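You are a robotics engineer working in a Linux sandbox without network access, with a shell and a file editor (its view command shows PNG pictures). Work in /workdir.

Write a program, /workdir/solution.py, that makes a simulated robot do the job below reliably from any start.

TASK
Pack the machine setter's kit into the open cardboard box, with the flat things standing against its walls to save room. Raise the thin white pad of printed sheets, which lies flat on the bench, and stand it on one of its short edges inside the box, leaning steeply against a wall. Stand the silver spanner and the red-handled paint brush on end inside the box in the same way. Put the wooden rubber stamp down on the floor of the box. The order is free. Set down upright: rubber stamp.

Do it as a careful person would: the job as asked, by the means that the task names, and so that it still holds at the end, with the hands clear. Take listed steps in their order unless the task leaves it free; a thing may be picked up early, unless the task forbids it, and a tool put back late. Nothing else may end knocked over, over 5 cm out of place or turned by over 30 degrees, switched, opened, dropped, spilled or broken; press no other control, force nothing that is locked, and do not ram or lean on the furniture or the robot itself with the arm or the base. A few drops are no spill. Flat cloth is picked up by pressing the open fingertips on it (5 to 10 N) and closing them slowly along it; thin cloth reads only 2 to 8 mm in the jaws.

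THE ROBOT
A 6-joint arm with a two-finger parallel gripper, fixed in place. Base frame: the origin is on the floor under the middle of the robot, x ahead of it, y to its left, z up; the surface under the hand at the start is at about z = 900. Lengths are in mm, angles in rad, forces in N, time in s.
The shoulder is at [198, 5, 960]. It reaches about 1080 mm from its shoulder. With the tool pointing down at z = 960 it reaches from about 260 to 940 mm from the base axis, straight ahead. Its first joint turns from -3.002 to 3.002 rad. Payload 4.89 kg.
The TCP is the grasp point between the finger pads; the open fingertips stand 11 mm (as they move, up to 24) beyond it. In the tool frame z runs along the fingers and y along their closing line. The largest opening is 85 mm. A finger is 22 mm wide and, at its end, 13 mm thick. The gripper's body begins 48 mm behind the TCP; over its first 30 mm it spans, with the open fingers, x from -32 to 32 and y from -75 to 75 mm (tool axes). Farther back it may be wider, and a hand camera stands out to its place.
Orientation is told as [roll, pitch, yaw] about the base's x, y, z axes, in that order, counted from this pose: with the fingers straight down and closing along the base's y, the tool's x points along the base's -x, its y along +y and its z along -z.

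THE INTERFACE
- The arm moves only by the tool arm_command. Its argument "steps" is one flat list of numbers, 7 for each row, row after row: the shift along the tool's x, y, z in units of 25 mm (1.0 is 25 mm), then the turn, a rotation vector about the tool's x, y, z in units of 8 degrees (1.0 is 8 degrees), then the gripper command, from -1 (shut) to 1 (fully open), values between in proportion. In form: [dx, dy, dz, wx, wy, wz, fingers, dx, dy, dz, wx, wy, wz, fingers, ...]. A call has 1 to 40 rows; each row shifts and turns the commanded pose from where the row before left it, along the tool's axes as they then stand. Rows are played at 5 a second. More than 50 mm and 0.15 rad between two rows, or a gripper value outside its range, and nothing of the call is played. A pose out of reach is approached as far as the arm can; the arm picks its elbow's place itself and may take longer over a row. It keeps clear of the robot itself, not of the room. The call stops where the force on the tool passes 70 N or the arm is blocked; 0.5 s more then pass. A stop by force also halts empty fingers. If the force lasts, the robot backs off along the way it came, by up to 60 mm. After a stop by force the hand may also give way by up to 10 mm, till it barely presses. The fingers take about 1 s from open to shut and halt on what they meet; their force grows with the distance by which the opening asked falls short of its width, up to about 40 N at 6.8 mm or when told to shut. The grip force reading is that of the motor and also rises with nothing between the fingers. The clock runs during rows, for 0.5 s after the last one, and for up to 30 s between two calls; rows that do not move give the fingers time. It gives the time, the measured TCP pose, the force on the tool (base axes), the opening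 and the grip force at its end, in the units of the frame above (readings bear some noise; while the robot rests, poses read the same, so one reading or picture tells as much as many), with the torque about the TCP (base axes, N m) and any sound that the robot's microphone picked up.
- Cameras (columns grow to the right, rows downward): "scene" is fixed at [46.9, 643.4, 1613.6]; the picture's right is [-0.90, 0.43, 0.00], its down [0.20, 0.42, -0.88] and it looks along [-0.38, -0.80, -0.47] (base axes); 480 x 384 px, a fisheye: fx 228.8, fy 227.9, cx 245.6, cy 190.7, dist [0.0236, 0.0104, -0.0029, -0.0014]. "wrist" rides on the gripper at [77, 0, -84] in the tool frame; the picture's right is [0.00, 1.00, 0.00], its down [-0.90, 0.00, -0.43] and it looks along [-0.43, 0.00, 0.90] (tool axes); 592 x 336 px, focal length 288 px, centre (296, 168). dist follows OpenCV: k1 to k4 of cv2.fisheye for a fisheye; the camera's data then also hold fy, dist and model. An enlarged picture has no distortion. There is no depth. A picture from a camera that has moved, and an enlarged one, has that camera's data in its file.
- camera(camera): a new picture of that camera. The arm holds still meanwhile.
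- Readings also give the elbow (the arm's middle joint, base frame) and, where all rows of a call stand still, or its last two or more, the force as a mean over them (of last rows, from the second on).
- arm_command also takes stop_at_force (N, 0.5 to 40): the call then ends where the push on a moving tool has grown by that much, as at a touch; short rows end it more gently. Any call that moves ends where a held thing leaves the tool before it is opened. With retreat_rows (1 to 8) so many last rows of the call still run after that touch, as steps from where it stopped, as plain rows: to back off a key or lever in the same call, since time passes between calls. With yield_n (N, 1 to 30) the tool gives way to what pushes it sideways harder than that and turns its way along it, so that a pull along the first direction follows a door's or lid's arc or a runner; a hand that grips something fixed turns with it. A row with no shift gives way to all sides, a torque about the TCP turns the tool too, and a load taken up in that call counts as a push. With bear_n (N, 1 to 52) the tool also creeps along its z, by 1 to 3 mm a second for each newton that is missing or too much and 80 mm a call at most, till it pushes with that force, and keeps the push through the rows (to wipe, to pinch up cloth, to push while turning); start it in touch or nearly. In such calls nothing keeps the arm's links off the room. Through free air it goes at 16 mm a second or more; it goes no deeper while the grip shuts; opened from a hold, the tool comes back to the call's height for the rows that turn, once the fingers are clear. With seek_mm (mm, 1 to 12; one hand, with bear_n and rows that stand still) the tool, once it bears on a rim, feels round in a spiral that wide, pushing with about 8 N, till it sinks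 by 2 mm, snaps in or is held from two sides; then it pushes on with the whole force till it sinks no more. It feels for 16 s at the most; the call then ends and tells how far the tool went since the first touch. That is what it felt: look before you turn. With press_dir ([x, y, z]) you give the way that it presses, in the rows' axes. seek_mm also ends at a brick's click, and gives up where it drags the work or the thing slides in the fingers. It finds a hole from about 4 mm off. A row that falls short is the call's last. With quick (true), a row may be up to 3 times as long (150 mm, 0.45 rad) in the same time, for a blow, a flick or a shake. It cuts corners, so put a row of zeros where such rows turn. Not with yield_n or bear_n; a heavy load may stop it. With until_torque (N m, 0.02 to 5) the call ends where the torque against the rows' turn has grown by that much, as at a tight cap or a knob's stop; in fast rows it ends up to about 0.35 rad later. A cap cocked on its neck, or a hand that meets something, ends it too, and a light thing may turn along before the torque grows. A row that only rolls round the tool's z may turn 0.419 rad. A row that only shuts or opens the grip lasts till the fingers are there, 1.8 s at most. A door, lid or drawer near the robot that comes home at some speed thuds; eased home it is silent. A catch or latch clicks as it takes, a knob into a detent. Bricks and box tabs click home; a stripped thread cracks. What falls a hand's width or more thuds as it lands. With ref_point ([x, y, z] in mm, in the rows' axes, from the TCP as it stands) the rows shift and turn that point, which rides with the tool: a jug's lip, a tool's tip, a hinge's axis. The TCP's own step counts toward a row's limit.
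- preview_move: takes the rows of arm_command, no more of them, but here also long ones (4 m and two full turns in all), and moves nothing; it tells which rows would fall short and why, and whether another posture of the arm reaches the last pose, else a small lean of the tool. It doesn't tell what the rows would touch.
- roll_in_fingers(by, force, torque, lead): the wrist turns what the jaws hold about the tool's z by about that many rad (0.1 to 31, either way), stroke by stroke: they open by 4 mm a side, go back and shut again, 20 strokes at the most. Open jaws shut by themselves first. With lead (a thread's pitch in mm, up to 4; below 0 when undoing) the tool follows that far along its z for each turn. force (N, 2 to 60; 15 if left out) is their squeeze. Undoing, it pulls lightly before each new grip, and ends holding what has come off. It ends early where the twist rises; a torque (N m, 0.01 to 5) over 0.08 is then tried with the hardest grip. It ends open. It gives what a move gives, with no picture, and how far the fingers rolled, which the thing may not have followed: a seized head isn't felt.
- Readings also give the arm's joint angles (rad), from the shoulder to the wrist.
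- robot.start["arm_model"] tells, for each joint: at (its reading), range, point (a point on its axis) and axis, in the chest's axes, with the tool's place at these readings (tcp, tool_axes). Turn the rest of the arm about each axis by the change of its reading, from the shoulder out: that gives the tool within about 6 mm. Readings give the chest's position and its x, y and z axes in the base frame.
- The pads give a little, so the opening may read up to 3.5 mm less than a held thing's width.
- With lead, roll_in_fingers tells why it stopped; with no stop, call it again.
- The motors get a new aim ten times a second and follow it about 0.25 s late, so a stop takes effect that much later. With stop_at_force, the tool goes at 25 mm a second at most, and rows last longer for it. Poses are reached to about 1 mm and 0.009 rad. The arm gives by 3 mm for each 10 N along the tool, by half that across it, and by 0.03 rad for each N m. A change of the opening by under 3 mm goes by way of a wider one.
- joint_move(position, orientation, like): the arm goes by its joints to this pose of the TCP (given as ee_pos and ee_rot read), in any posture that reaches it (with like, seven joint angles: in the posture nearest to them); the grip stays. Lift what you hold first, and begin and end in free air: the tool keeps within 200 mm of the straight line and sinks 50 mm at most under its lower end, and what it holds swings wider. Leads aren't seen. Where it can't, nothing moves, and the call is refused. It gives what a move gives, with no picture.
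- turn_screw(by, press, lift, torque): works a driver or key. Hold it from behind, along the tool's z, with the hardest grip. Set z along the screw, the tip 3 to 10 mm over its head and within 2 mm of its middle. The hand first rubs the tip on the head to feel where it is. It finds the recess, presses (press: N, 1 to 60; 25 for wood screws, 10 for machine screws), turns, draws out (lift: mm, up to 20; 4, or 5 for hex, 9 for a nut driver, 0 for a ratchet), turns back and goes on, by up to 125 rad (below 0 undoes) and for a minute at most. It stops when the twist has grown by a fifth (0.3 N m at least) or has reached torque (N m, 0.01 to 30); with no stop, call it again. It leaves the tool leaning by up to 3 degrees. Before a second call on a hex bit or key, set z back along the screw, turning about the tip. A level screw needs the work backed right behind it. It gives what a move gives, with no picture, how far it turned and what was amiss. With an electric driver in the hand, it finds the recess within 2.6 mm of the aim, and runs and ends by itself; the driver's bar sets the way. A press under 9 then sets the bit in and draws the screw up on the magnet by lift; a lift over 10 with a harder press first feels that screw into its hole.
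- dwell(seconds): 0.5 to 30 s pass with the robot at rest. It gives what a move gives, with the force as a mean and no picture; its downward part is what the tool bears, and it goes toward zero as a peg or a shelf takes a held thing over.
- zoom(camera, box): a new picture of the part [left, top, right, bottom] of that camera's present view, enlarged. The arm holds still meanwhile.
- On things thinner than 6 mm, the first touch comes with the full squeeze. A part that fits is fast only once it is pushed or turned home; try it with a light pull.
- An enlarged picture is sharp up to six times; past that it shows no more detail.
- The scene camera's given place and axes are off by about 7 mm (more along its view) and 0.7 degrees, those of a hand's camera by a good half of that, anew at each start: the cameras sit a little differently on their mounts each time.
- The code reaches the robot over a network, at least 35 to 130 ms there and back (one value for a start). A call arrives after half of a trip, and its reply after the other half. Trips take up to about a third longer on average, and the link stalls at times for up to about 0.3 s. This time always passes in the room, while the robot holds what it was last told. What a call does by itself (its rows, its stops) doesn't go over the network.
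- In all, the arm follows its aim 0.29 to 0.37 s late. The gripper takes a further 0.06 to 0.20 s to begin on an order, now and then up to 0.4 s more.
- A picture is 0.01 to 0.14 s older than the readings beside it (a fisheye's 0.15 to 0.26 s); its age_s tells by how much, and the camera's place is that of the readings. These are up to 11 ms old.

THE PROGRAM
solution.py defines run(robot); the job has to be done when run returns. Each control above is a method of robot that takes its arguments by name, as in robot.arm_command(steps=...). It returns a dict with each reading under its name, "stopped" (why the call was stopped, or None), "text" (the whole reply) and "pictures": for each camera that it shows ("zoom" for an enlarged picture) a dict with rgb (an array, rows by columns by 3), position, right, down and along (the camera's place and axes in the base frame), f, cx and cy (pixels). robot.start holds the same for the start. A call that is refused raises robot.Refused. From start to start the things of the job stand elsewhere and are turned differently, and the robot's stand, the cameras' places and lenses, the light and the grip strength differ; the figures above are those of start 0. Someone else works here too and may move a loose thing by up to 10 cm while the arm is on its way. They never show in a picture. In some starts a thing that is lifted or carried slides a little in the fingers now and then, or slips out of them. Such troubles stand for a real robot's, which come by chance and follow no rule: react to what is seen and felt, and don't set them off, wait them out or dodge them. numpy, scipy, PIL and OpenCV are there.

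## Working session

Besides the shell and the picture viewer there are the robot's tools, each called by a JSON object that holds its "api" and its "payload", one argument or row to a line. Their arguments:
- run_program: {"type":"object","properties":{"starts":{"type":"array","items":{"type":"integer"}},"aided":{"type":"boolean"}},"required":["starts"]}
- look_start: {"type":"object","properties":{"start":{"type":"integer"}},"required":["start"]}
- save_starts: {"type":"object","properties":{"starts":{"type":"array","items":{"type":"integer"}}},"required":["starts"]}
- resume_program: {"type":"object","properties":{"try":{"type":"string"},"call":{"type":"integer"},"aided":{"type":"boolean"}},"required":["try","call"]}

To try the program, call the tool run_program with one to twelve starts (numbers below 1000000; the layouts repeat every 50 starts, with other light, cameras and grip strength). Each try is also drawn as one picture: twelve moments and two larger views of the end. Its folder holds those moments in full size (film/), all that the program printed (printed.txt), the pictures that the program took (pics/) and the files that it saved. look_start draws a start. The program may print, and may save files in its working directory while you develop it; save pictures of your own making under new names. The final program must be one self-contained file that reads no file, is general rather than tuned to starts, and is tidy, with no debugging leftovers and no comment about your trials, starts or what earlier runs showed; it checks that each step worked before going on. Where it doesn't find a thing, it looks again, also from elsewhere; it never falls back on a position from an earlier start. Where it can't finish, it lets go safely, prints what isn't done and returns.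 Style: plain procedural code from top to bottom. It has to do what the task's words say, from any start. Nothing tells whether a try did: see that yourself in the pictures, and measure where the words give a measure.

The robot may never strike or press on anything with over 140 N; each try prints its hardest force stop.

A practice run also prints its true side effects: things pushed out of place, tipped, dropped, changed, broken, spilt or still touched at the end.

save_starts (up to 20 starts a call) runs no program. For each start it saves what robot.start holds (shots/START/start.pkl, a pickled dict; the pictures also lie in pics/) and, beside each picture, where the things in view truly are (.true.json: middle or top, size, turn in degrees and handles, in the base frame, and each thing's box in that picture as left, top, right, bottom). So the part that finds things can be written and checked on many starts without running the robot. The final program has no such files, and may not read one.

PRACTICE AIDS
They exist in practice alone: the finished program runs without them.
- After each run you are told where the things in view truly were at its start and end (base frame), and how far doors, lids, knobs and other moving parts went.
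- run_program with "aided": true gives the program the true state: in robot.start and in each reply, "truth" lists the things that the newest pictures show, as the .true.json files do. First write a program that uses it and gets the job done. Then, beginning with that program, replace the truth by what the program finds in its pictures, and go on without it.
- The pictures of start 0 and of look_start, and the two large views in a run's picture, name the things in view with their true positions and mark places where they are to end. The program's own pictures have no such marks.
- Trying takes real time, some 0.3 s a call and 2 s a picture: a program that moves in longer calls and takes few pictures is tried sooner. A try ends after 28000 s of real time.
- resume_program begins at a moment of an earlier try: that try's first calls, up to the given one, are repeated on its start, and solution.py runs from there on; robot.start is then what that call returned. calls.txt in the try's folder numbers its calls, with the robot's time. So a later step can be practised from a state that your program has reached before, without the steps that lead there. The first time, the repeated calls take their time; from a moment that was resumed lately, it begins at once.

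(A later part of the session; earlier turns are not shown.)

```bash
cd /workdir/src; cat a_head.py b_pics.py
```

```text
"""Pack the machine setter's kit into the open cardboard box.

The hand camera surveys the bench, calibrates itself and maps what stands about. The stamp is set on
the floor of the box. Spanner and brush are gripped at a slant, turned on end and leant on a wall.
The pad is too wide for the jaws, so it is slid over the bench's edge, pinched there and leant too.

Lengths are in mm and angles in rad. A pose is a 4 x 4 matrix in the base frame. A thing's frame has
its origin in its middle and x along its length; z points up while it rests as it does on the bench.
"""
from itertools import combinations, islice, product
from types import SimpleNamespace

import cv2
import numpy as np
from scipy import ndimage
from scipy.optimize import least_squares, minimize
from scipy.spatial import cKDTree
from scipy.spatial.transform import Rotation

EX, EY, EZ = np.eye(3)
DEG = np.pi / 180

# The robot.
TOOL_DOWN = np.diag([-1.0, 1.0, -1.0])
ARM_BASE = np.array([60.0, 0.0, 960.0])
UPPER_ARM, FOREARM, SIDE_STEP, WRIST_LINK, HAND_LENGTH = 425.0, 392.0, 134.0, 100.0, 242.0
JOINT_LOW = np.array([-2.6, -0.6, 0.3, -1.05, 0.35, -3.02])
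JOINT_HIGH = np.array([2.6, 1.85, 2.76, 4.65, 2.79, 3.02])
CAMERA_MOUNT = np.array([[0, -0.9027, -0.4303, 77], [1, 0, 0, 0], [0, -0.4303, 0.9027, -85], [0, 0, 0, 1]])
MAST_HEAD = np.array([-63.0, -198.0, 1530.0])
SHUT, OPEN = 0.0, 85.0

# The bench, the box and the kit.
BENCH_Z, FLOOR_Z, RIM_Z = 900.0, 906.0, 1100.0
BOX_HALF = np.array([130.5, 100.5])
RIM_HALF = BOX_HALF + 7
BOX_SKIRT = 28.0
BACK_DEPTH = 440.0
SIZE = {"stamp": (62, 32, 78), "spanner": (174, 30, 9), "brush": (220, 51, 17), "pad": (148, 105, 6)}
KNOB_Z, KNOB_RADIUS = 22.0, 16.0

# How things are held: the end that will stand on the floor, the place of the grip, and a cost.
HOLDS = {"spanner": ((1, -48, 0), (-1, 30, 10)), "brush": ((1, -72, 0), (-1, 35, 10))}
SLANT = {"spanner": 47, "brush": 42}
BALANCE = {"spanner": (0, -25, 25), "brush": (28, -38, -70)}
ORDER = ("stamp", "brush", "pad", "spanner")
MOST_MOVES = 24
HOVER = 70.0
LEAN, STEEP = 14 * DEG, 66 * DEG
PRESS_GAP, PINCH_GAP, PINCH = 72.0, 44.0, 28 * DEG
PAD_GAP, PAD_FOOT, PAD_TILT = 15.0, 46.0, 15 * DEG

# Pictures are laid out on a plane in cells of this size, and each cell is rated for these traits.
CELL = 1.5
TRAITS = ("seen", "red", "warm", "pale", "busy", "dark", "vivid", "spine", "ink", "shade")

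FACE_Z = {"spanner": 4, "brush": 13, "pad": 6}
SURE = {"box": 0.4, "stamp": 0.66, "spanner": 0.56, "brush": 0.55, "pad": 0.55, "held": 0.3, "packed": 0.3,
        "rim": 0.25}
SURE_IN_BOX = {"stamp": 0.42, "spanner": 0.36, "brush": 0.36, "pad": 0.45}

job = SimpleNamespace()


class Setback(Exception):
    """A step did not work; the thing in hand has to be looked for and tackled afresh."""


class Slip(Setback):
    """The fingers have lost what they held."""


# ---------------------------------------------------------------- geometry

def unit(v):
    return v / np.linalg.norm(v, axis=-1, keepdims=True)


def heading(angle):
    return np.array([np.cos(angle), np.sin(angle), 0.0])


def wrap(angle):
    return (angle + np.pi) % (2 * np.pi) - np.pi


def turn(axis, angle):
    """Rotation matrices about a unit axis, for one angle or many."""
    k = np.cross(np.eye(3), axis)
    angle = np.asarray(angle, float)[..., None, None]
    return np.eye(3) + np.sin(angle) * k + (1 - np.cos(angle)) * (k @ k)


def pose(place, axes=np.eye(3)):
    place = np.asarray(place, float)
    T = np.zeros(np.broadcast_shapes(place.shape[:-1], axes.shape[:-2]) + (4, 4))
    T[..., :3, :3], T[..., :3, 3], T[..., 3, 3] = axes, place, 1
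    return T


def flat_pose(x, y, z, yaw):
    return pose([x, y, z], turn(EZ, yaw))


def yaw_of(T):
    return np.arctan2(T[1, 0], T[0, 0])


def shifted(T, by):
    return pose(by) @ T


def placed(T, points):
    """Points given in the frame T, told in the base frame."""
    return np.asarray(points, float) @ np.swapaxes(T[..., :3, :3], -1, -2) + T[..., None, :3, 3]


def within(T, points):
    """Points given in the base frame, told in the frame T."""
    return (np.asarray(points, float) - T[:3, 3]) @ T[:3, :3]


def tool_axes(z, y):
    z = unit(z)
    y = unit(y - z * (y @ z))
    return np.column_stack([np.cross(y, z), y, z])


def tool_at(point, local, axes):
    """The pose with these axes that puts its point `local` on `point`."""
    return pose(point - axes @ np.asarray(local, float), axes)


def line(stations, step=15.0, swing=0.08):
    """Poses along straight legs through the stations, the first one included."""
    poses = [stations[0][None]]
    for a, b in zip(stations, stations[1:]):
        shift = b[:3, 3] - a[:3, 3]
        spin = Rotation.from_matrix(a[:3, :3].T @ b[:3, :3]).as_rotvec()
        count = int(max(np.linalg.norm(shift) / step, np.linalg.norm(spin) / swing)) + 1
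        t = np.linspace(0, 1, count + 1)[1:, None]
        poses.append(pose(a[:3, 3] + t * shift, a[:3, :3] @ Rotation.from_rotvec(t * spin).as_matrix()))
    return np.concatenate(poses)


# ---------------------------------------------------------------- the arm and its room

def arm_frames(Q):
    """For rows of joint angles: the tool's poses, and the arm's corner points from shoulder to wrist."""
    base = turn(EZ, Q[:, 0])
    upper = base @ turn(EY, Q[:, 1])
    fore = base @ turn(EY, Q[:, 1] + Q[:, 2])
    wrist = base @ turn(EY, Q[:, 1] + Q[:, 2] - Q[:, 3])
    side = base[..., 1]
    shoulder = ARM_BASE + SIDE_STEP * side
    elbow = ARM_BASE + UPPER_ARM * upper[..., 2]
    cuff = elbow + FOREARM * fore[..., 2]
    centre = cuff + SIDE_STEP * side + WRIST_LINK * wrist[..., 0]
    axes = wrist @ turn(EX, np.pi / 2 - Q[:, 4]) @ TOOL_DOWN @ turn(EZ, Q[:, 5])
    corners = [shoulder, elbow + SIDE_STEP * side, elbow, cuff, cuff + SIDE_STEP * side, centre]
    return pose(centre + HAND_LENGTH * axes[..., 2], axes), np.stack(corners, 1)


def joints_for(poses):
    """Joint angles for rows of tool poses, elbow up; None if one of them is out of reach."""
    centre = poses[:, :3, 3] - HAND_LENGTH * poses[:, :3, 2] - ARM_BASE
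    radius = np.hypot(centre[:, 0], centre[:, 1])
    if radius.min() < SIDE_STEP + 90:
        return None
    q1 = np.arctan2(centre[:, 1], centre[:, 0]) - np.arcsin(SIDE_STEP / radius)
    axes = turn(EZ, -q1) @ poses[:, :3, :3]
    q5 = np.arccos(np.clip(axes[:, 1, 2], -1, 1))
    pitch = np.arctan2(-axes[:, 0, 2], -axes[:, 2, 2])
    out = np.sqrt(radius ** 2 - SIDE_STEP ** 2) - WRIST_LINK * np.cos(pitch)
    up = centre[:, 2] + WRIST_LINK * np.sin(pitch)
    bend = (out ** 2 + up ** 2 - UPPER_ARM ** 2 - FOREARM ** 2) / (2 * UPPER_ARM * FOREARM)
    if np.abs(bend).max() > 1:
        return None
    q3 = np.arccos(bend)
    q2 = np.arctan2(out, up) - np.arctan2(FOREARM * np.sin(q3), UPPER_ARM + FOREARM * bend)
    roll = TOOL_DOWN @ turn(EX, q5 - np.pi / 2) @ turn(EY, -pitch) @ axes
    q6 = np.unwrap(np.arctan2(roll[:, 1, 0], roll[:, 0, 0]))
    Q = np.column_stack([q1, q2, q3, q2 + q3 - pitch, q5, q6])
    return Q if np.all((Q > JOINT_LOW) & (Q < JOINT_HIGH)) else None


def tip_z(gap):
    """How far the fingertips stand beyond the TCP at this opening."""
    return np.sqrt(57.5 ** 2 - (gap / 2 - 5.5) ** 2) - 33.3


def finger_balls(gap):
    return np.array([(x, side * (gap / 2 + 6.5), tip_z(gap) - back, 7)
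                     for x, side, back in product((-4.5, 4.5), (-1, 1), (7, 19, 32))])


def hand_balls(gap):
    """Balls (x, y, z, radius) in the tool frame that fill the hand behind its fingers."""
    balls = [(0, 0, -110, 42), (0, 0, -140, 42), (0, 0, -180, 44), (0, 0, -220, 48), (0, 0, -255, 50),
             (82, 0, -97, 22), (55, 0, -115, 12)]
    for side in (-1, 1):
        balls += [(0, side * 63, z, 13) for z in (-44, -58, -72, -86)]
        balls += [(0, side * (gap / 2 + 20), tip_z(gap) - 50, 12), (0, side * 20, -80, 32),
                  (0, side * (gap / 2 + 5), tip_z(gap) - 54, 19)]
    return np.array(balls, float)


def half_width(name, x):
    """Half the width of a flat thing at x along its length."""
    if name == "pad":
        return SIZE["pad"][1] / 2 + 0 * x
    if name == "spanner":
        return np.interp(x, [-87, -84, -80, -76.5, -72, -66, 40, 59, 65, 73, 80, 87],
                         [0, 7, 10, 10.5, 9.5, 6.3, 6.3, 8, 12.5, 14.5, 13, 7])
    return np.interp(x, [-110, -105, -96, -82, -62, -38, -27, -8, 14, 52, 110],
                     [0, 8, 12.5, 14.8, 12.8, 9.5, 11, 19, 24.5, 24.5, 25.5])


def thing_balls(name):
    """Balls (x, y, z, radius) in a thing's own frame that fill it."""
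    length, _, height = SIZE[name]
    if name == "stamp":
        base = [(x, y, -29, 10) for x in (-22, -7, 7, 22) for y in (-6.5, 6.5)]
        return np.array(base + [(0, 0, -8, 10), (0, 0, 6, 11), (0, 0, KNOB_Z, KNOB_RADIUS)], float)
    radius = height / 2
    balls = []
    for x in np.linspace(radius - length / 2, length / 2 - radius, 13):
        half = max(half_width(name, x) - radius, 0)
        balls += [(x, y, 0, radius) for y in np.linspace(-half, half, int(half / 8) + 2)]
    return np.array(balls)


def moved_balls(T, balls):
    return np.column_stack([placed(T, balls[:, :3]), balls[:, 3]])


def outside(*overshoots):
    """Signed distance from a block, given how far a point lies beyond each of its faces."""
    overshoots = np.array(np.broadcast_arrays(*overshoots))
    return np.linalg.norm(np.maximum(overshoots, 0), axis=0) + np.minimum(overshoots.max(0), 0)


def from_bench(points):
    """Distance from the bench and from the handles on its front."""
    depth, z = within(job.bench, points)[..., 0], points[..., 2]
    return np.minimum(outside(-depth, z - BENCH_Z), outside(-depth - 30, z - BENCH_Z + 45))


def from_mast(points):
    """Distance from the mast behind the arm and from the housing on top of it."""
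    offset = points - MAST_HEAD
    return np.minimum(np.linalg.norm(offset[..., :2], axis=-1) - 20, np.linalg.norm(offset, axis=-1) - 118)


def from_box(points):
    """Distance from the box's walls with their turned-down flaps."""
    beyond = np.abs(within(job.box, points)[..., :2]) - BOX_HALF
    skirt = np.interp(points[..., 2:], [RIM_Z - 100, RIM_Z], [BOX_SKIRT, 8])
    return outside(-np.max(beyond, -1), outside(*np.moveaxis(beyond - skirt, -1, 0)), points[..., 2] - RIM_Z)


def from_others(points, but):
    """Distance from the mapped clutter, the unmapped back of the bench and the kit but one thing."""
    depth, along = np.moveaxis(within(job.bench, points)[..., :2], -1, 0)
    distance = BACK_DEPTH - depth
    for name, T in job.things.items():
        there = within(job.bench, T[:3, 3])
        nook = np.minimum(there[0] + 130 - depth, 220 - np.abs(along - there[1]))
        distance = np.maximum(distance, np.minimum(nook, 1250 - points[..., 2]))
    distance = np.minimum(distance, job.clutter.query(points, distance_upper_bound=110)[0])
    for name, T in job.things.items():
        if name != but:
            balls = moved_balls(T, thing_balls(name))
            gaps, nearest = cKDTree(balls[:, :3]).query(points)
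            distance = np.minimum(distance, gaps - balls[nearest, 3])
    return distance


def link_balls(corners):
    """The middles and radii of balls that fill the arm's links, for rows of its corner points."""
    shoulder, outer, elbow, cuff, wrist, centre = np.moveaxis(corners, 1, 0)
    side = (outer - elbow) / SIDE_STEP
    ridge = 35 * side + 33 * np.cross(side, unit(outer - shoulder))
    links = [(shoulder, outer, 10, 54, 54), (outer, elbow, 4, 60, 60), (elbow, cuff, 10, 58, 48), (cuff, wrist, 4, 61, 44),
             (wrist + 0.24 * (wrist - centre), centre, 4, 46, 45), (shoulder + ridge, outer + ridge, 14, 30, 30)]
    return (np.concatenate([np.linspace(a, b, count, axis=1) for a, b, count, *_ in links], 1),
            np.concatenate([np.linspace(first, last, count) for *_, count, first, last in links]))


def room_at(Q, gap, name=None, grip=None, touching=False):
    """Least free space about the arm for each row of joint angles.

    name is the thing being worked on and grip its pose in the tool, if it moves with the hand.
    With touching, the fingers and that thing are meant to come close to the bench and the box.
    """
    poses, corners = arm_frames(Q)
    links, link_radii = link_balls(corners)
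    tips = finger_balls(gap)
    if grip is not None:
        tips = np.vstack([tips, moved_balls(grip, thing_balls(name))])
    balls = np.vstack([tips, hand_balls(gap)])
    points = np.concatenate([placed(poses, balls[:, :3]), links], 1)
    fixed = np.minimum(from_bench(points), from_box(points))
    if touching:
        fixed[:, :len(tips)] = np.inf
    room = np.min([fixed, from_mast(points), from_others(points, name)], 0) - np.concatenate([balls[:, 3], link_radii])
    front = np.nonzero(balls[:, 2] > -150)[0]
    from_links = np.linalg.norm(points[:, front, None] - links[:, None, :24], axis=-1).min(-1)
    return np.minimum(room.min(1), (from_links - balls[front, 3] - 55).min(1))


def room_along(stations, gap, name=None, grip=None, touching=False):
    """Least free space on straight legs through the stations; minus infinity if out of reach."""
    Q = joints_for(line(stations))
    return -np.inf if Q is None else room_at(Q, gap, name, grip, touching).min()


def best_plan(plans, least=3.0, enough=22.0):
    """Of (cost, legs, plan) the plan with the best balance of cost and room, or None.

    legs holds the arguments of room_along for each stretch that has to be free.
    """
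    best, best_worth = None, -np.inf
    for cost, legs, plan in sorted(plans, key=lambda entry: entry[0]):
        if enough - cost <= best_worth:
            break
        room = enough
        for leg in legs:
            room = min(room, room_along(*leg))
            if room < least or room - cost <= best_worth:
                break
        else:
            best, best_worth = plan, room - cost
    return best


# ---------------------------------------------------------------- moving

def note(reply):
    axes = Rotation.from_euler("xyz", reply["ee_rot"]).as_matrix() @ TOOL_DOWN
    job.tool = pose(reply["ee_pos"], axes)
    job.joints = np.delete(np.array(reply["joint angles"], float), 2)
    job.width = reply["grip_width"]
    job.reply = reply


def play(poses, gaps=None, **options):
    """Send one row for each pose; returns why the arm stopped early, or None."""
    gaps = [job.gap] * len(poses) if gaps is None else gaps
    for first in range(0, len(poses), 40):
        steps = []
        for T, job.gap in zip(poses[first:first + 40], gaps[first:first + 40]):
            change = np.linalg.inv(job.aim) @ T
            spin = Rotation.from_matrix(change[:3, :3]).as_rotvec()
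            steps += [*(change[:3, 3] / 25), *(spin / (8 * DEG)), np.clip(2 * job.gap / OPEN - 1, -1, 1)]
            job.aim = T
        reply = job.robot.arm_command(steps=[float(value) for value in steps], **options)
        note(reply)
        stopped = reply["stopped"] or ("out of reach" if "out of reach" in reply["text"] else None)
< truncated lines 360-430 >
...within(job.bench, middles)[:, 1]
    for share, depth, higher in product((0, 0.25, 0.45, 0.6, 0.75), (110, 170, 230), (0, 60)):
        place = placed(job.bench, [[depth, first + share * (last - first), 0]])[0]
        corners = []
        for T, middle, rise_by in zip(ends, middles, (higher, -higher)):
            swing = np.diff([np.arctan2(*(point - ARM_BASE)[1::-1]) for point in (middle, place)])[0]
            corners.append(joints_for(flat_pose(*place[:2], middle[2] + rise_by, swing) @ shifted(T, -middle)[None]))
        if all(corner is not None for corner in corners):
            yield [start, corners[0][0], corners[1][0], end]


def route_costs(routes):
    """How long routes are; with a thing in the hand, stretches count the more the worse a fall there would be."""
    shares = np.linspace(0, 1, 8)[:, None]
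    Q = np.concatenate([routes[:, i, None] * (1 - shares) + routes[:, i + 1, None] * shares for i in range(3)], 1)
    lengths = np.linalg.norm(np.diff(Q, axis=1) * [2, 1.5, 1, 1, 1, 1], axis=2)
    if not job.held:
        return lengths.sum(1)
    middles = (arm_frames(Q[:, 1:].reshape(-1, 6))[0] @ job.grip)[:, :3, 3]
    depth, _, height = within(job.bench, middles).T
    off_bench = np.interp(depth - height / 6, [-150, 0, 60], [12, 4, 0]) + np.interp(depth + height / 6, [260, 380], [0, 3])
    over_box = np.interp((np.abs(within(job.box, middles)[:, :2]) - BOX_HALF).max(1), [0, 110], [2, 0])
    return (lengths * ((0.3 + height / 300) * (1 + over_box) + off_bench).reshape(lengths.shape)).sum(1)


def first_clear(routes, distance):
    """The cheapest of these routes on which the arm keeps its distance, or None."""
    routes = routes[np.argsort(route_costs(routes))]
    return next((route for route in routes if clear_path(joint_path(route), distance)), None)


def improved(route, distance):
    """A cheaper route than this one, found by shifting its corners at random."""
    for spread in np.geomspace(0.3, 0.04, 10):
        routes = np.repeat(route[None], 120, 0)
        routes[:, 1:3] += job.dice.normal(0, spread, (120, 2, 6)) * (job.dice.uniform(size=(120, 2, 6)) < 0.5)
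        routes[:, 1:3] = np.clip(routes[:, 1:3], JOINT_LOW, JOINT_HIGH)
        better = first_clear(np.concatenate([routes[route_costs(routes) < route_costs(route[None])], [route]]), distance)
        route = route if better is None else better
    return route


def route_to(goal):
    """A free path in joint space to a tool pose, direct or by way of other postures; None if there is none."""
    start, end = job.joints, joints_for(goal[None])[0]
    routes = [np.linspace(start, end, 4)] + (list(low_routes(start, end)) if job.held else [])
    for spread in np.linspace(0.05, 0.7, 500):
        shares = np.sort(job.dice.uniform(0, 1, (2, 1)), 0) + job.dice.normal(0, spread / 2, (2, 6))
        bulge = job.dice.normal(0, spread, (job.dice.integers(1, 3), 6)) * [0.3, 0.6, 0.6, 0.8, 0.5, 0.3]
        corners = start + np.clip(shares, 0, 1) * (end - start) + bulge
        routes.append([start, *np.clip(corners, JOINT_LOW, JOINT_HIGH), end])
    for distance in (22, 12, 4):
        route = first_clear(np.array(routes), distance)
        if route is not None:
            return joint_path(improved(route, distance) if job.held else route)
    return None


def path_poses(path, goal):
    return np.concatenate([line([job.aim, *arm_frames(path[1:])[0]], 45, 0.14)[1:], [goal]])


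def travel(goal):
    """Go to a tool pose through free air, rising first if there is no way from here."""
    if joints_for(goal[None]) is None:
        raise Setback("a place is out of the arm's reach")
    for _ in range(5):
        path = route_to(goal)
        if path is not None:
            stopped = play(path_poses(path, goal))
            check_hold()
            if stopped is None:
                return
            if stopped == "out of reach":
                continue
            raise Setback(f"the arm was stopped: {stopped}")
        higher = shifted(job.aim, 60 * EZ)
        if joints_for(higher[None]) is None or creep(higher, force=8):
            break
    raise Setback("there is no free way for the arm")


# ---------------------------------------------------------------- pictures

def view_of(picture):
    """A picture of the hand camera with its pose as given and as calibrated."""
    given = pose(picture["position"], np.column_stack([picture["right"], picture["down"], picture["along"]]))
    lens = np.array([[picture["f"], 0, picture["cx"] - 0.5], [0, picture["f"], picture["cy"] - 0.5], [0, 0, 1]])
    view = SimpleNamespace(rgb=np.asarray(picture["rgb"], np.uint8), lens=lens, given=given, tool=job.tool,
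                           pose=given @ job.camera_fix)
    view.free = hand_free(view, job.width)
    return view


def snap():
    return view_of(job.robot.camera(camera="wrist")["pictures"]["wrist"])


def pixels(view, points):
    seen = within(view.pose, points) @ view.lens.T
    return seen[..., :2] / np.maximum(seen[..., 2:], 1e-3)


def rays(view, spots, camera=None):
    spots = np.concatenate([spots, np.ones_like(spots[..., :1])], -1)
    return unit(spots @ np.linalg.inv(view.lens).T @ (view.pose if camera is None else camera)[:3, :3].T)


def at_height(view, spots, z):
    way = rays(view, np.asarray(spots, float))
    return view.pose[:3, 3] + way * ((z - view.pose[2, 3]) / way[..., 2])[..., None]


def plane_map(view, plane):
    """The homography from (x, y) in the frame `plane` to pixels."""
    return view.lens @ (np.linalg.inv(view.pose) @ plane)[:3, [0, 1, 3]]


def sample(image, spots):
    """Values of an image at spots (x, y) given as rows or as a grid; zero outside it."""
    grid = np.asarray(spots, np.float32)
    values = cv2.remap(image, grid.reshape(-1, grid.shape[-2], 2), None, cv2.INTER_LINEAR)
    return values.reshape(grid.shape[:-1] + image.shape[2:])


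def blot(mask, view, points, value):
    """Fill the outline that a convex body has in the view."""
    points = points[within(view.pose, points)[:, 2] > 10]
    if len(points) > 2:
        hull = cv2.convexHull(pixels(view, points).astype(np.float32))
        cv2.fillConvexPoly(mask, np.round(hull * 8).astype(np.int32), value, cv2.LINE_8, 3)


def block(xs, ys, zs):
    return np.array(list(product(xs, ys, zs)), float)


def hand_free(view, gap):
    """Mask of the pixels that the hand does not hide."""
    free = np.ones(view.rgb.shape[:2], np.uint8)
    half, tip = gap / 2, tip_z(gap)
    slack = 2.0 if job.calibrated else 7.0
    parts = [((-11, 11), (half, half + 13), (tip - 42, tip)), ((-19, 19), (half - 2, half + 32), (tip - 66, tip - 41)),
             ((-11, 11), (52, 76), (-60, -32))]
    for side, (xs, ys, zs) in product((-1, 1), parts):
        corners = block(*(np.add(span, (-slack, slack)) for span in (xs, ys, zs))) * [1, side, 1]
        blot(free, view, placed(view.tool, corners), 0)
    return free


def blur(image, sigma):
    return cv2.GaussianBlur(image, (0, 0), sigma)


def log_colour(view):
    return np.log(view.rgb.astype(np.float32) + 20) - job.cast


def camera_pose(place, target, top, drop=0.0):
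    """The tool pose for a camera at `place` with its picture's top toward `top`, and the target
    seen `drop` rad above the picture's middle."""
    along = unit(target - place)
    right = unit(np.cross(along, top))
    axes = np.column_stack([right, np.cross(along, right), along]) @ turn(EX, -drop)
    return pose(place, axes) @ np.linalg.inv(CAMERA_MOUNT)


# ---------------------------------------------------------------- the survey

def sweep_to(spot, tilt):
    """Swing the camera high over a spot, looking `tilt` rad outward, and take a picture; None if it can't."""
    out = unit((spot - ARM_BASE) * [1, 1, 0])
    for z in np.arange(1430, 1300, -10):
        place = np.array([spot[0], spot[1], z])
        goal = camera_pose(place, place + out * np.tan(tilt) - EZ, turn(EZ, 12 * DEG) @ out)
        Q = joints_for(goal[None])
        if Q is not None:
            path = joint_path([job.joints, Q[0]])
            links, radii = link_balls(arm_frames(path)[1])
            room = (from_mast(links) - radii).min(1)
            if room.min() >= min(room[0], 6):
                play(path_poses(path, goal))
                return snap()
    return None


def edge_points(view):
    """Where the pale bench top meets the blue floor, on the plane of the top."""
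    colour = blur(view.rgb.astype(np.float32), 0.8)
    blue = (colour[..., 2] - colour[..., 0]) / (colour[..., 2] + colour[..., 0] + 10)
    floor = cv2.morphologyEx((blue > 0.27).astype(np.uint8), cv2.MORPH_OPEN, np.ones((5, 5)))
    shade = colour[..., 0]
    bright, dark = cv2.dilate(shade, np.ones((7, 7))), cv2.erode(shade, np.ones((7, 7)))
    pale = cv2.morphologyEx(((np.abs(blue) < 0.15) & (shade > 80)).astype(np.uint8), cv2.MORPH_OPEN, np.ones((7, 7)))
    near = (cv2.dilate(floor, np.ones((7, 7))) & cv2.dilate(pale, np.ones((7, 7))) & view.free) > 0
    level = np.where(near, shade - (bright + dark) / 2, np.nan)
    spots = []
    for step, a, b in (((1, 0), level[:, :-1], level[:, 1:]), ((0, 1), level[:-1], level[1:])):
        v, u = np.nonzero(a * b < 0)
        spots.append(np.column_stack([u, v]) + np.outer(a[v, u] / (a[v, u] - b[v, u]), step))
    return at_height(view, np.vstack(spots), BENCH_Z)


def find_bench(views):
    """Set the bench's frame: origin on its front edge, x into the bench, y along the edge."""
    points = np.vstack([edge_points(view) for view in views])[:, :2]
    most, bins = 0, np.arange(200, 650, 3)
    for angle in np.arange(-65, 65, 0.5) * DEG:
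        counts = np.convolve(np.histogram(points @ heading(angle)[:2], bins)[0], [1, 2, 1], "same")
        if counts.max() > most:
            most, edge = counts.max(), (angle, bins[counts.argmax()] + 1.5)
    if most < 150:
        return False
    for width in (6, 3, 2):
        on_edge = points[np.abs(points @ heading(edge[0])[:2] - edge[1]) < width]
        edge = least_squares(lambda e: on_edge @ heading(e[0])[:2] - e[1], edge, loss="soft_l1").x
    job.bench = pose(heading(edge[0]) * edge[1] + BENCH_Z * EZ, turn(EZ, edge[0]))
    job.bench_ends = np.percentile(on_edge @ job.bench[:2, 1], [0.5, 99.5])
    return True


def ray_miss(a, b, spots_a, spots_b, fix):
    """For matched spots of two views: by how many pixels their rays miss, and at what height."""
    camera_a, camera_b = a.given @ fix, b.given @ fix
    way_a, way_b = rays(a, spots_a, camera_a), rays(b, spots_b, camera_b)
    base, normal = camera_b[:3, 3] - camera_a[:3, 3], np.cross(way_a, way_b)
    sine = np.linalg.norm(normal, axis=1)
    far_a, far_b = ((np.cross(base, way) * normal).sum(1) / sine ** 2 for way in (way_b, way_a))
    return normal @ base / sine / np.hypot(far_a, far_b) * a.lens[0, 0], camera_a[2, 3] + far_a * way_a[:, 2]


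def calibrate(views):
    """Find how the camera really sits on the hand, from features that several views share."""
    sift = cv2.SIFT_create(1200, contrastThreshold=0.02, enable_precise_upscale=True)
    marks = [sift.detectAndCompute(cv2.cvtColor(view.rgb, cv2.COLOR_RGB2GRAY), view.free) for view in views]
    pairs = []
    for i, j in zip(*np.triu_indices(len(views), 1)):
        base = np.linalg.norm(views[i].given[:3, 3] - views[j].given[:3, 3])
        if not 60 < base < 600 or min(len(marks[i][0]), len(marks[j][0])) < 10:
            continue
        found = [m for m, n in cv2.BFMatcher().knnMatch(marks[i][1], marks[j][1], k=2) if m.distance < 0.8 * n.distance]
        if len(found) >= 5:
            spots_a = np.array([marks[i][0][m.queryIdx].pt for m in found])
            spots_b = np.array([marks[j][0][m.trainIdx].pt for m in found])
            miss, z = ray_miss(views[i], views[j], spots_a, spots_b, np.eye(4))
            sound = (np.abs(miss) < 8) & (z > 700) & (z < 1200)
            pairs.append((views[i], views[j], spots_a[sound], spots_b[sound]))

    def fix_of(x):
        return pose(x[:3], Rotation.from_rotvec(x[3:] * 0.002).as_matrix())

    def misses(x):
        return np.concatenate([ray_miss(*pair, fix_of(x))[0] for pair in pairs] + [0.08 * x])

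    x = np.zeros(6)
    for scale in (2.0, 0.7, 0.3):
        x = least_squares(misses, x, loss="cauchy", f_scale=scale).x
    job.camera_fix, job.calibrated = fix_of(x), True
    for view in views:
        view.pose = view.given @ job.camera_fix


def balance_white(views):
    """Find the camera's colour cast from the grey of the bench."""
    colours = np.vstack([np.log(view.rgb[::4, ::4].reshape(-1, 3) + 20.0) for view in views])
    tints = colours - colours.mean(1, keepdims=True)
    pale = (np.abs(tints).max(1) < 0.12) & (colours.min(1) > np.log(140)) & (colours.max(1) < np.log(255))
    job.cast = np.median(tints[pale], 0).astype(np.float32)


def surface_points(views, masks, heights):
    """Points on the edges of what the views show, by sweeping a level plane through these heights."""
    details = []
    for view, mask in zip(views, masks):
        grey = log_colour(view).mean(2)
        detail = blur(grey, 0.9) - blur(grey, 2.5)
        details.append(detail / np.sqrt(cv2.blur(detail ** 2, (7, 7)) + 1e-5) * mask)
    clouds = []
    for view, detail in zip(views, details):
        others = np.argsort([np.linalg.norm(other.pose[:3, 3] - view.pose[:3, 3]) for other in views])[1:5]
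        v, u = np.nonzero(detail ** 2 > 0.7)
        v, u = v[(u + v) % 2 == 0], u[(u + v) % 2 == 0]
        scores = np.zeros((len(heights), len(others), len(u)), np.float32)
        for (k, z), (n, other) in product(enumerate(heights), enumerate(others)):
            warp = plane_map(views[other], pose(z * EZ)) @ np.linalg.inv(plane_map(view, pose(z * EZ)))
            seen = cv2.warpPerspective(details[other], warp, detail.shape[::-1], flags=cv2.WARP_INVERSE_MAP | 1)
            unlike = cv2.subtract(seen, detail)
            scores[k, n] = 1 - cv2.blur(cv2.multiply(unlike, unlike), (7, 7))[v, u]
        scores = np.sort(scores, 1)[:, -2:].mean(1)
        level, best = scores.argmax(0), scores.max(0)
        rival = np.where(np.abs(np.arange(len(heights))[:, None] - level) > 2, scores, -1).max(0)
        sure = (best > 0.62) & (best - rival > 0.2) & (level > 0)
        clouds.append(at_height(view, np.column_stack([u, v])[sure], heights[level[sure]]))
    points = np.vstack(clouds)
    votes = sum((cKDTree(cloud).query(points, distance_upper_bound=7)[0] < 7).astype(int) for cloud in clouds)
    return points[votes >= 2]


def survey_views(shift=0.0):
    """Pictures from a zigzag above the bench, from its left end to its right."""
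    views = []
    for count, along in enumerate(np.arange(680, -640, -90) + shift):
        spot = placed(job.bench, [[240 if count % 2 else 130, along, 0]])[0] - ARM_BASE
        spot *= min(1, (790 if count % 2 else 700) / np.hypot(*spot[:2]))
        views.append(sweep_to(spot + ARM_BASE, (4 if count % 2 else -7) * DEG))
    return [view for view in views if view]
```

```bash
cd /workdir/src; cat c_find.py
```

```text
# ---------------------------------------------------------------- finding things

def ramp(value, low, high):
    return np.clip((value - low) / (high - low), 0, 1)


def warmth(colour):
    """How much each pixel has the hue of wood or cardboard."""
    red, green, blue = np.moveaxis(colour, -1, 0)
    return ramp(red - blue, 0.17, 0.31) * ramp(red - blue, 0.85, 0.72) * ramp(red - green, 0.48, 0.38)


def traits_of(colour, level):
    """Maps of the TRAITS, and two of edge direction, for a picture laid out in cells."""
    red, green, blue = np.moveaxis(colour, -1, 0)
    grey = colour.mean(2)
    dx, dy = (cv2.Sobel(grey, cv2.CV_32F, *order, scale=1 / 8) for order in ((1, 0), (0, 1)))
    power = blur(dx * dx + dy * dy, 1.0)
    tint = blur(blue - (red + green) / 2, 0.8)
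    return np.array([
        np.ones_like(grey),
        ramp(red - green, 0.45, 0.75),
        warmth(colour),
        ramp(cv2.morphologyEx(blur(grey, 1.0), cv2.MORPH_TOPHAT, np.ones((21, 21))), 0.1, 0.6),
        power / (power + 0.025 ** 2),
        ramp(level - grey, 0.7, 1.1),
        ramp(np.abs(red - blue), 0.25, 0.45),
        ramp(cv2.morphologyEx(tint, cv2.MORPH_TOPHAT, np.ones((9, 9))), 0.03, 0.2),
        ramp(blur(cv2.morphologyEx(grey, cv2.MORPH_BLACKHAT, np.ones((7, 7))), 1.5), 0.015, 0.08),
        ramp(cv2.morphologyEx(blur(grey, 1.0), cv2.MORPH_BLACKHAT, np.ones((21, 21))), 0.05, 0.5),
        blur(dx * dx - dy * dy, 1.0) / (power + 0.025 ** 2),
        blur(2 * dx * dy, 1.0) / (power + 0.025 ** 2)])


def trait_maps(views, plane, half, masks):
    """The traits on a patch of a plane, blended over the views; the last 12 are edges by direction."""
    x, y = np.meshgrid(*(np.arange(-reach, reach + CELL, CELL, np.float32) for reach in half))
    points = placed(plane, np.dstack([x, y, 0 * x]))
    sums = np.zeros((len(TRAITS) + 2,) + x.shape, np.float32)
    for view, mask in zip(views, masks):
        spots = pixels(view, points).astype(np.float32)
        seen = cv2.erode(sample(mask, spots), np.ones((5, 5))) > 0
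        if seen.any():
            rows, columns = np.nonzero(seen)
            part = np.s_[max(rows.min() - 8, 0):rows.max() + 8, max(columns.min() - 8, 0):columns.max() + 8]
            far = np.linalg.norm(points[part] - view.pose[:3, 3], axis=-1)
            colour = blur(log_colour(view), max(0.5, 0.4 * CELL * view.lens[0, 0] / far[seen[part]].min()))
            laid_out = cv2.remap(colour, spots[part], None, cv2.INTER_LINEAR, borderMode=cv2.BORDER_REPLICATE)
            traits = traits_of(laid_out, np.percentile(colour[view.free > 0].mean(1), 80))
            sums[:, part[0], part[1]] += traits * (seen[part] * (1000 / far) ** 4).astype(np.float32)
    maps = sums / np.maximum(sums[0], 1e-6)
    edges = [maps[-2] * np.cos(angle) + maps[-1] * np.sin(angle) for angle in np.arange(12) * np.pi / 6]
    return np.concatenate([maps[:-2], edges]).astype(np.float32)


def outline(name, grown=0.0, count=48):
    """Points (x, y, direction of the normal) round a thing as seen from above."""
    if name in ("spanner", "brush"):
        x = np.linspace(-0.5, 0.5, 60) * SIZE[name][0]
        side = np.column_stack([x, half_width(name, x)])
        corners = np.vstack([side * [1, -1], side[::-1]])
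    else:
        half = RIM_HALF if name == "box" else np.array(SIZE[name][:2]) / 2
        corners = np.array([(-1, -1), (1, -1), (1, 1), (-1, 1)]) * half
    corners = np.vstack([corners, corners[0]])
    legs = np.diff(corners, axis=0)
    way = np.concatenate([[0], np.cumsum(np.linalg.norm(legs, axis=1))])
    stops = (np.arange(count) + 0.5) * way[-1] / count
    leg = unit(legs[np.searchsorted(way, stops) - 1])
    normal = np.column_stack([leg[:, 1], -leg[:, 0]])
    points = np.column_stack([np.interp(stops, way, values) for values in corners.T]) + grown * normal
    return np.column_stack([points, np.arctan2(normal[:, 1], normal[:, 0])])


def probe_rows(cues):
    """One row for each spot of each cue (trait, weight, spots, ...); the spots share their cue's weight."""
    return np.array([(*spot, (*TRAITS, "edge").index(trait), weight / len(spots), *more)
                     for trait, weight, spots, *more in cues for spot in spots])


def looks_of(name):
    """What a thing looks like from above: rows of x, y, direction, trait and weight."""
    def patch(xs, ys):
        return block(xs, ys, [0])

    rim = outline(name.split()[0])
    if name == "pad back":
        card = patch(range(-60, 61, 20), range(-40, 41, 20))
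        cues = [("edge", 0.55, rim), ("warm", 0.35, card), ("warm", -0.5, outline("pad", 7)), ("busy", -0.6, card)]
    elif name == "box":
        cues = [("warm", 0.7, outline(name, -3)), ("warm", -0.7, outline(name, 3)), ("warm", 0.3, outline(name, -15)),
                ("warm", -0.3, outline(name, 15))]
    elif name == "spanner":
        body = patch(range(-60, 61, 10), [0])
        ends = patch([-106, -99, 101, 108], [-5, 0, 5])
        cues = [("edge", 0.5, rim), ("shade", 0.2, body), ("shade", 0.2, patch([-78, -75], [-1.5, 1.5])),
                ("busy", 0.1, patch([64, 72, 80], [-11, 11])), ("busy", -0.5, outline(name, 13)), ("shade", -0.4, ends),
                ("vivid", -0.5, body), ("dark", -0.2, body)]
    elif name == "brush":
        cues = [("edge", 0.3, rim), ("red", 0.4, outline(name, -6)[rim[:, 0] < 9]), ("red", -0.3, outline(name, 6)),
                ("dark", 0.3, patch([59, 82, 104], [-19, 0, 19])), ("dark", -0.3, outline(name, 6)),
                ("red", -0.1, patch([21, 46], [-15, 0, 15])), ("dark", -0.1, patch([21, 46], [-15, 0, 15]))]
    else:
        text = np.vstack([patch([-58, -46, 14, 26], range(-40, 21, 12)), patch(range(-60, 61, 12), [36])])
        blank = np.vstack([patch([-12, -2, 62], range(-40, 21, 12)), patch([48], [-40, -28, 8, 20])])
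        cues = [("edge", 0.45, rim), ("spine", 0.2, patch(range(-66, 67, 12), [51])), ("ink", 0.35, text),
                ("ink", -0.35, blank), ("vivid", -0.5, text), ("dark", -0.5, text)]
    return probe_rows(cues)


def probes_at(looks, yaw):
    """Cell offsets and map numbers of a thing's probes when it is turned by yaw."""
    direction = np.round((looks[:, 2] + yaw) * 12 / np.pi) % 12
    layers = looks[:, 3] + np.where(looks[:, 3] == len(TRAITS), direction, 0)
    return looks[:, :2] @ turn(EZ, yaw)[:2, :2].T / CELL, layers.astype(int)


def match(looks, views, masks, plane, half, bonus=0.0):
    """The best (likeness, pose) of a thing that has these looks in the plane, its middle within `half` of the origin.

    A pose close to the plane's own frame is preferred by the bonus.
    """
    border = int(np.linalg.norm(looks[:, :2], axis=1).max() / (2 * CELL)) + 2
    half = (np.ceil(np.array(half) / (2 * CELL)) + border) * 2 * CELL
    maps = trait_maps(views, plane, half, masks)
    coarse = np.array([cv2.pyrDown(layer) for layer in maps])
    height, width = np.array(coarse.shape[1:]) - 2 * border
    best, best_yaw = np.full((height, width), -1, np.float32), np.zeros((height, width))
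    for yaw in np.arange(0, 360, 4) * DEG:
        offsets, layers = probes_at(looks, yaw)
        score = np.zeros_like(best)
        for (u, v), layer, weight in zip(np.round(offsets / 2).astype(int) + border, layers, looks[:, 4]):
            cv2.scaleAdd(coarse[layer, v:v + height, u:u + width], weight, score, score)
        best_yaw[score > best] = yaw
        best = np.maximum(best, score)
    seeds = [np.zeros(3)]
    for _ in range(3):
        v, u = np.unravel_index(best.argmax(), best.shape)
        seeds += [np.array([*((np.array([u, v]) + border) * 2 * CELL - half), 60 * (best_yaw[v, u] - flip)])
                  for flip in (0, np.pi)]
        cv2.circle(best, (int(u), int(v)), 8, -1, -1)

    def probe(x, layers):
        spots = probes_at(looks, x[2] / 60)[0] + (x[:2] + half) / CELL
        return ndimage.map_coordinates(maps, [layers, spots[:, 1], spots[:, 0]], order=1)

    found = []
    for seed in seeds:
        layers = probes_at(looks, seed[2] / 60)[1]
        fit = climb(lambda x: probe(x, layers) @ looks[:, 4], seed, 2.0)
        likeness = probe(fit, layers) @ looks[:, 4] / max(probe(fit, 0 * layers) @ np.maximum(looks[:, 4], 0), 0.6)
        close = np.hypot(*fit[:2]) < 12 and abs(wrap(fit[2] / 60)) < 0.15
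        found.append((likeness + bonus * close, likeness, plane @ flat_pose(*fit[:2], 0, fit[2] / 60)))
    return max(found, key=lambda entry: entry[0])[1:]


def climb(worth, start, step):
    """The nearest summit of a function."""
    simplex = start + np.vstack([0 * start, step * np.eye(len(start))])
    options = dict(initial_simplex=simplex, xatol=0.05, fatol=1e-4)
    return minimize(lambda x: -worth(x), start, method="Nelder-Mead", options=options).x


STAMP_RESTS = [pose(39 * EZ), pose(16.5 * EZ, turn(EX, 89 * DEG)), pose(22 * EZ, turn(EY, 108 * DEG))]


def stamp_shape(view, T):
    """Mask of the pixels that the stamp would fill."""
    ring = np.array([heading(angle) for angle in np.arange(8) * np.pi / 4])
    knob = [ring * KNOB_RADIUS * np.cos(lift) + (KNOB_Z + KNOB_RADIUS * np.sin(lift)) * EZ
            for lift in np.array([-0.6, 0, 0.6, 1.2])]
    shape = np.zeros(view.free.shape, np.uint8)
    for part in (block((-31, 31), (-16, 16), (-36, -17)), np.vstack([7 * ring - 17 * EZ, 10 * ring + 10 * EZ]), np.vstack(knob)):
        blot(shape, view, placed(T, part), 1)
    return shape


def stamp_likeness(cuts, T):
    """How much more wood the views show within the stamp's outline than just round it."""
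    sums = np.zeros(4)
    for cut in cuts:
        shape = stamp_shape(cut, T)
        ring = cv2.dilate(shape, np.ones((7, 7))) - shape
        sums += [np.vdot(area, values) for area in (shape, ring) for values in (cut.wood, cut.free)]
    return sums[0] / max(sums[1], 350 * len(cuts)) - sums[2] / max(sums[3], 1)


def cut_out(view, wood, mask, point):
    """The surroundings of a point in a view, at a fixed scale."""
    scale = np.linalg.norm(point - view.pose[:3, 3]) / view.lens[0, 0] / CELL
    warp = np.diag([scale, scale, 1])
    warp[:2, 2] = 55 - scale * pixels(view, point)
    wood, free = (cv2.warpAffine(np.float32(image), warp[:2], (110, 110)) for image in (wood * mask, mask))
    return SimpleNamespace(pose=view.pose, lens=warp @ view.lens, wood=wood, free=free)


def match_stamp(views, masks, allowed):
    """The likeliest (likeness, pose) of the stamp on the bench, at a place that is allowed."""
    woods = [warmth(blur(log_colour(view), 0.7)) for view in views]
    seeds = []
    for view, mask, wood in zip(views, masks, woods):
        blobs = cv2.morphologyEx(np.uint8(wood > 0.5) * mask, cv2.MORPH_OPEN, np.ones((3, 3)))
        _, _, stats, middles = cv2.connectedComponentsWithStats(blobs)
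        for area, point in zip(stats[1:, 4], at_height(view, middles[1:], BENCH_Z + 30)):
            area *= (within(view.pose, point)[2] / view.lens[0, 0]) ** 2
            if 900 < area < 7000 and allowed(point) and all(np.linalg.norm(point - seed) > 15 for seed in seeds):
                seeds.append(point)
    found = [(0.0, None)]
    for seed in seeds:
        order = np.argsort([np.linalg.norm(view.pose[:3, 3] - seed) for view in views])
        cuts = [cut_out(views[k], woods[k], masks[k], seed) for k in order]
        cuts = [cut for cut in cuts if cut.free[40:70, 40:70].mean() > 0.4][:4]
        trials = [(stamp_likeness(cuts, flat_pose(*seed[:2], BENCH_Z, yaw) @ rest), yaw, rest)
                  for rest in STAMP_RESTS for yaw in np.arange(12) * np.pi / 6]
        for likeness, yaw, rest in sorted(trials, key=lambda trial: -trial[0])[:4]:
            if likeness > 0.25:
                def stand(x):
                    return flat_pose(x[0], x[1], BENCH_Z, x[2] / 25) @ rest
                T = stand(climb(lambda x: stamp_likeness(cuts, stand(x)), np.array([*seed[:2], 25 * yaw]), 5.0))
                found.append((stamp_likeness(cuts, T), T))
    return max(found, key=lambda entry: entry[0])


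def beside_box(view):
    """Mask of the pixels that neither the hand nor the box hides."""
    across = np.linspace(-1, 1, 9)
    walls = block(*np.outer(RIM_HALF + 3, across), np.linspace(0, RIM_Z - BENCH_Z, 6))
    flaps = block(*np.outer(BOX_HALF + BOX_SKIRT, across), [95])
    mask = view.free.copy()
    blot(mask, view, placed(job.box, np.vstack([walls, flaps])), 0)
    return mask


def beside_held(view):
    """Mask of the pixels that neither the hand nor what it holds hides."""
    mask = view.free.copy()
    if job.held:
        corners = block(*np.outer(np.array(SIZE[job.held]) / 2 + 6, (-1, 1)))
        blot(mask, view, placed(view.tool @ job.grip, corners), 0)
    return mask
```

```bash
cd /workdir/src; sed -n 355,435p a_head.py
```

```text
            steps += [*(change[:3, 3] / 25), *(spin / (8 * DEG)), np.clip(2 * job.gap / OPEN - 1, -1, 1)]
            job.aim = T
        reply = job.robot.arm_command(steps=[float(value) for value in steps], **options)
        note(reply)
        stopped = reply["stopped"] or ("out of reach" if "out of reach" in reply["text"] else None)
        if stopped or "bear_n" in options or np.linalg.norm(job.aim[:3, 3] - job.tool[:3, 3]) > 12:
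            job.aim = job.tool
        if stopped:
            return stopped
    return None


def check_hold():
    """If the fingers have lost what they held, note over which place that was."""
    if job.held and job.width < 0.4 * job.held_width:
        name, job.held = job.held, None
        job.things[name] = flat_pose(*(job.tool @ job.grip)[:2, 3], BENCH_Z + SIZE[name][2] / 2, 0)
        job.lost.add(name)
        raise Slip(f"the {name} slipped out of the fingers")


def play_through(poses, **options):
    stopped = play(poses, **options)
    check_hold()
    if stopped:
        raise Setback(f"the arm was stopped: {stopped}")


def go(*stations, step=25.0, **options):
    """Move straight through the stations, by `step` mm a row."""
    play_through(line([job.aim, *stations], step, min(0.12, step / 200))[1:], **options)


def set_gap(gap, pace=17.0):
    """Open or shut the fingers by `pace` mm a row."""
    gaps = np.linspace(job.width, gap, int(abs(gap - job.width) / pace) + 2)[1:].tolist() + [gap] * 3
    play([job.aim] * len(gaps), gaps)


def creep(*stations, force=4.0, step=5.0):
    """Move slowly through the stations till something is touched; tells whether that happened."""
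    stopped = play(line([job.aim, *stations], step)[1:], stop_at_force=force)
    check_hold()
    return stopped is not None


def feel_down(limit, force=2.5):
    """Sink very slowly by up to `limit` mm; tells whether something was touched."""
    return creep(shifted(job.aim, -limit * EZ), force=force, step=1.0)


def joint_path(corners):
    """Joint angles along straight legs in joint space, close enough together to be rows."""
    path = [corners[0][None]]
    for a, b in zip(corners, corners[1:]):
        probe = arm_frames(np.linspace(a, b, 9))[0]
        shift = np.linalg.norm(np.diff(probe[:, :3, 3], axis=0), axis=1).max()
        spin = Rotation.from_matrix(np.swapaxes(probe[:-1, :3, :3], 1, 2) @ probe[1:, :3, :3]).magnitude().max()
        path.append(np.linspace(a, b, int(8 * max(shift / 32, spin / 0.12)) + 2)[1:])
    return np.concatenate(path)


def clear_path(path, distance):
    """Whether the arm keeps its distance from everything along a path; it may be closer at the ends."""
    load = (job.width, job.held, job.grip if job.held else None)
    way = np.cumsum(np.linalg.norm(np.diff(path, axis=0, prepend=path[:1]), axis=1))
    first, last = room_at(path[[0, -1]], *load) - 2
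    margin = np.minimum(np.minimum(first + 40 * way, last + 40 * (way[-1] - way)), distance)
    return all(np.all(room_at(path[::every], *load) >= margin[::every]) for every in (5, 1))


def low_routes(start, end):
    """Routes that carry a thing low along the front of the bench, and raise and turn it late."""
    ends = arm_frames(np.array([start, end]))[0]
    middles = (ends @ job.grip)[:, :3, 3]
    first, last = within(job.bench, middles)[:, 1]
    for share, depth, higher in product((0, 0.25, 0.45, 0.6, 0.75), (110, 170, 230), (0, 60)):
        place = placed(job.bench, [[depth, first + share * (last - first), 0]])[0]
        corners = []
        for T, middle, rise_by in zip(ends, middles, (higher, -higher)):
            swing = np.diff([np.arctan2(*(point - ARM_BASE)[1::-1]) for point in (middle, place)])[0]
```

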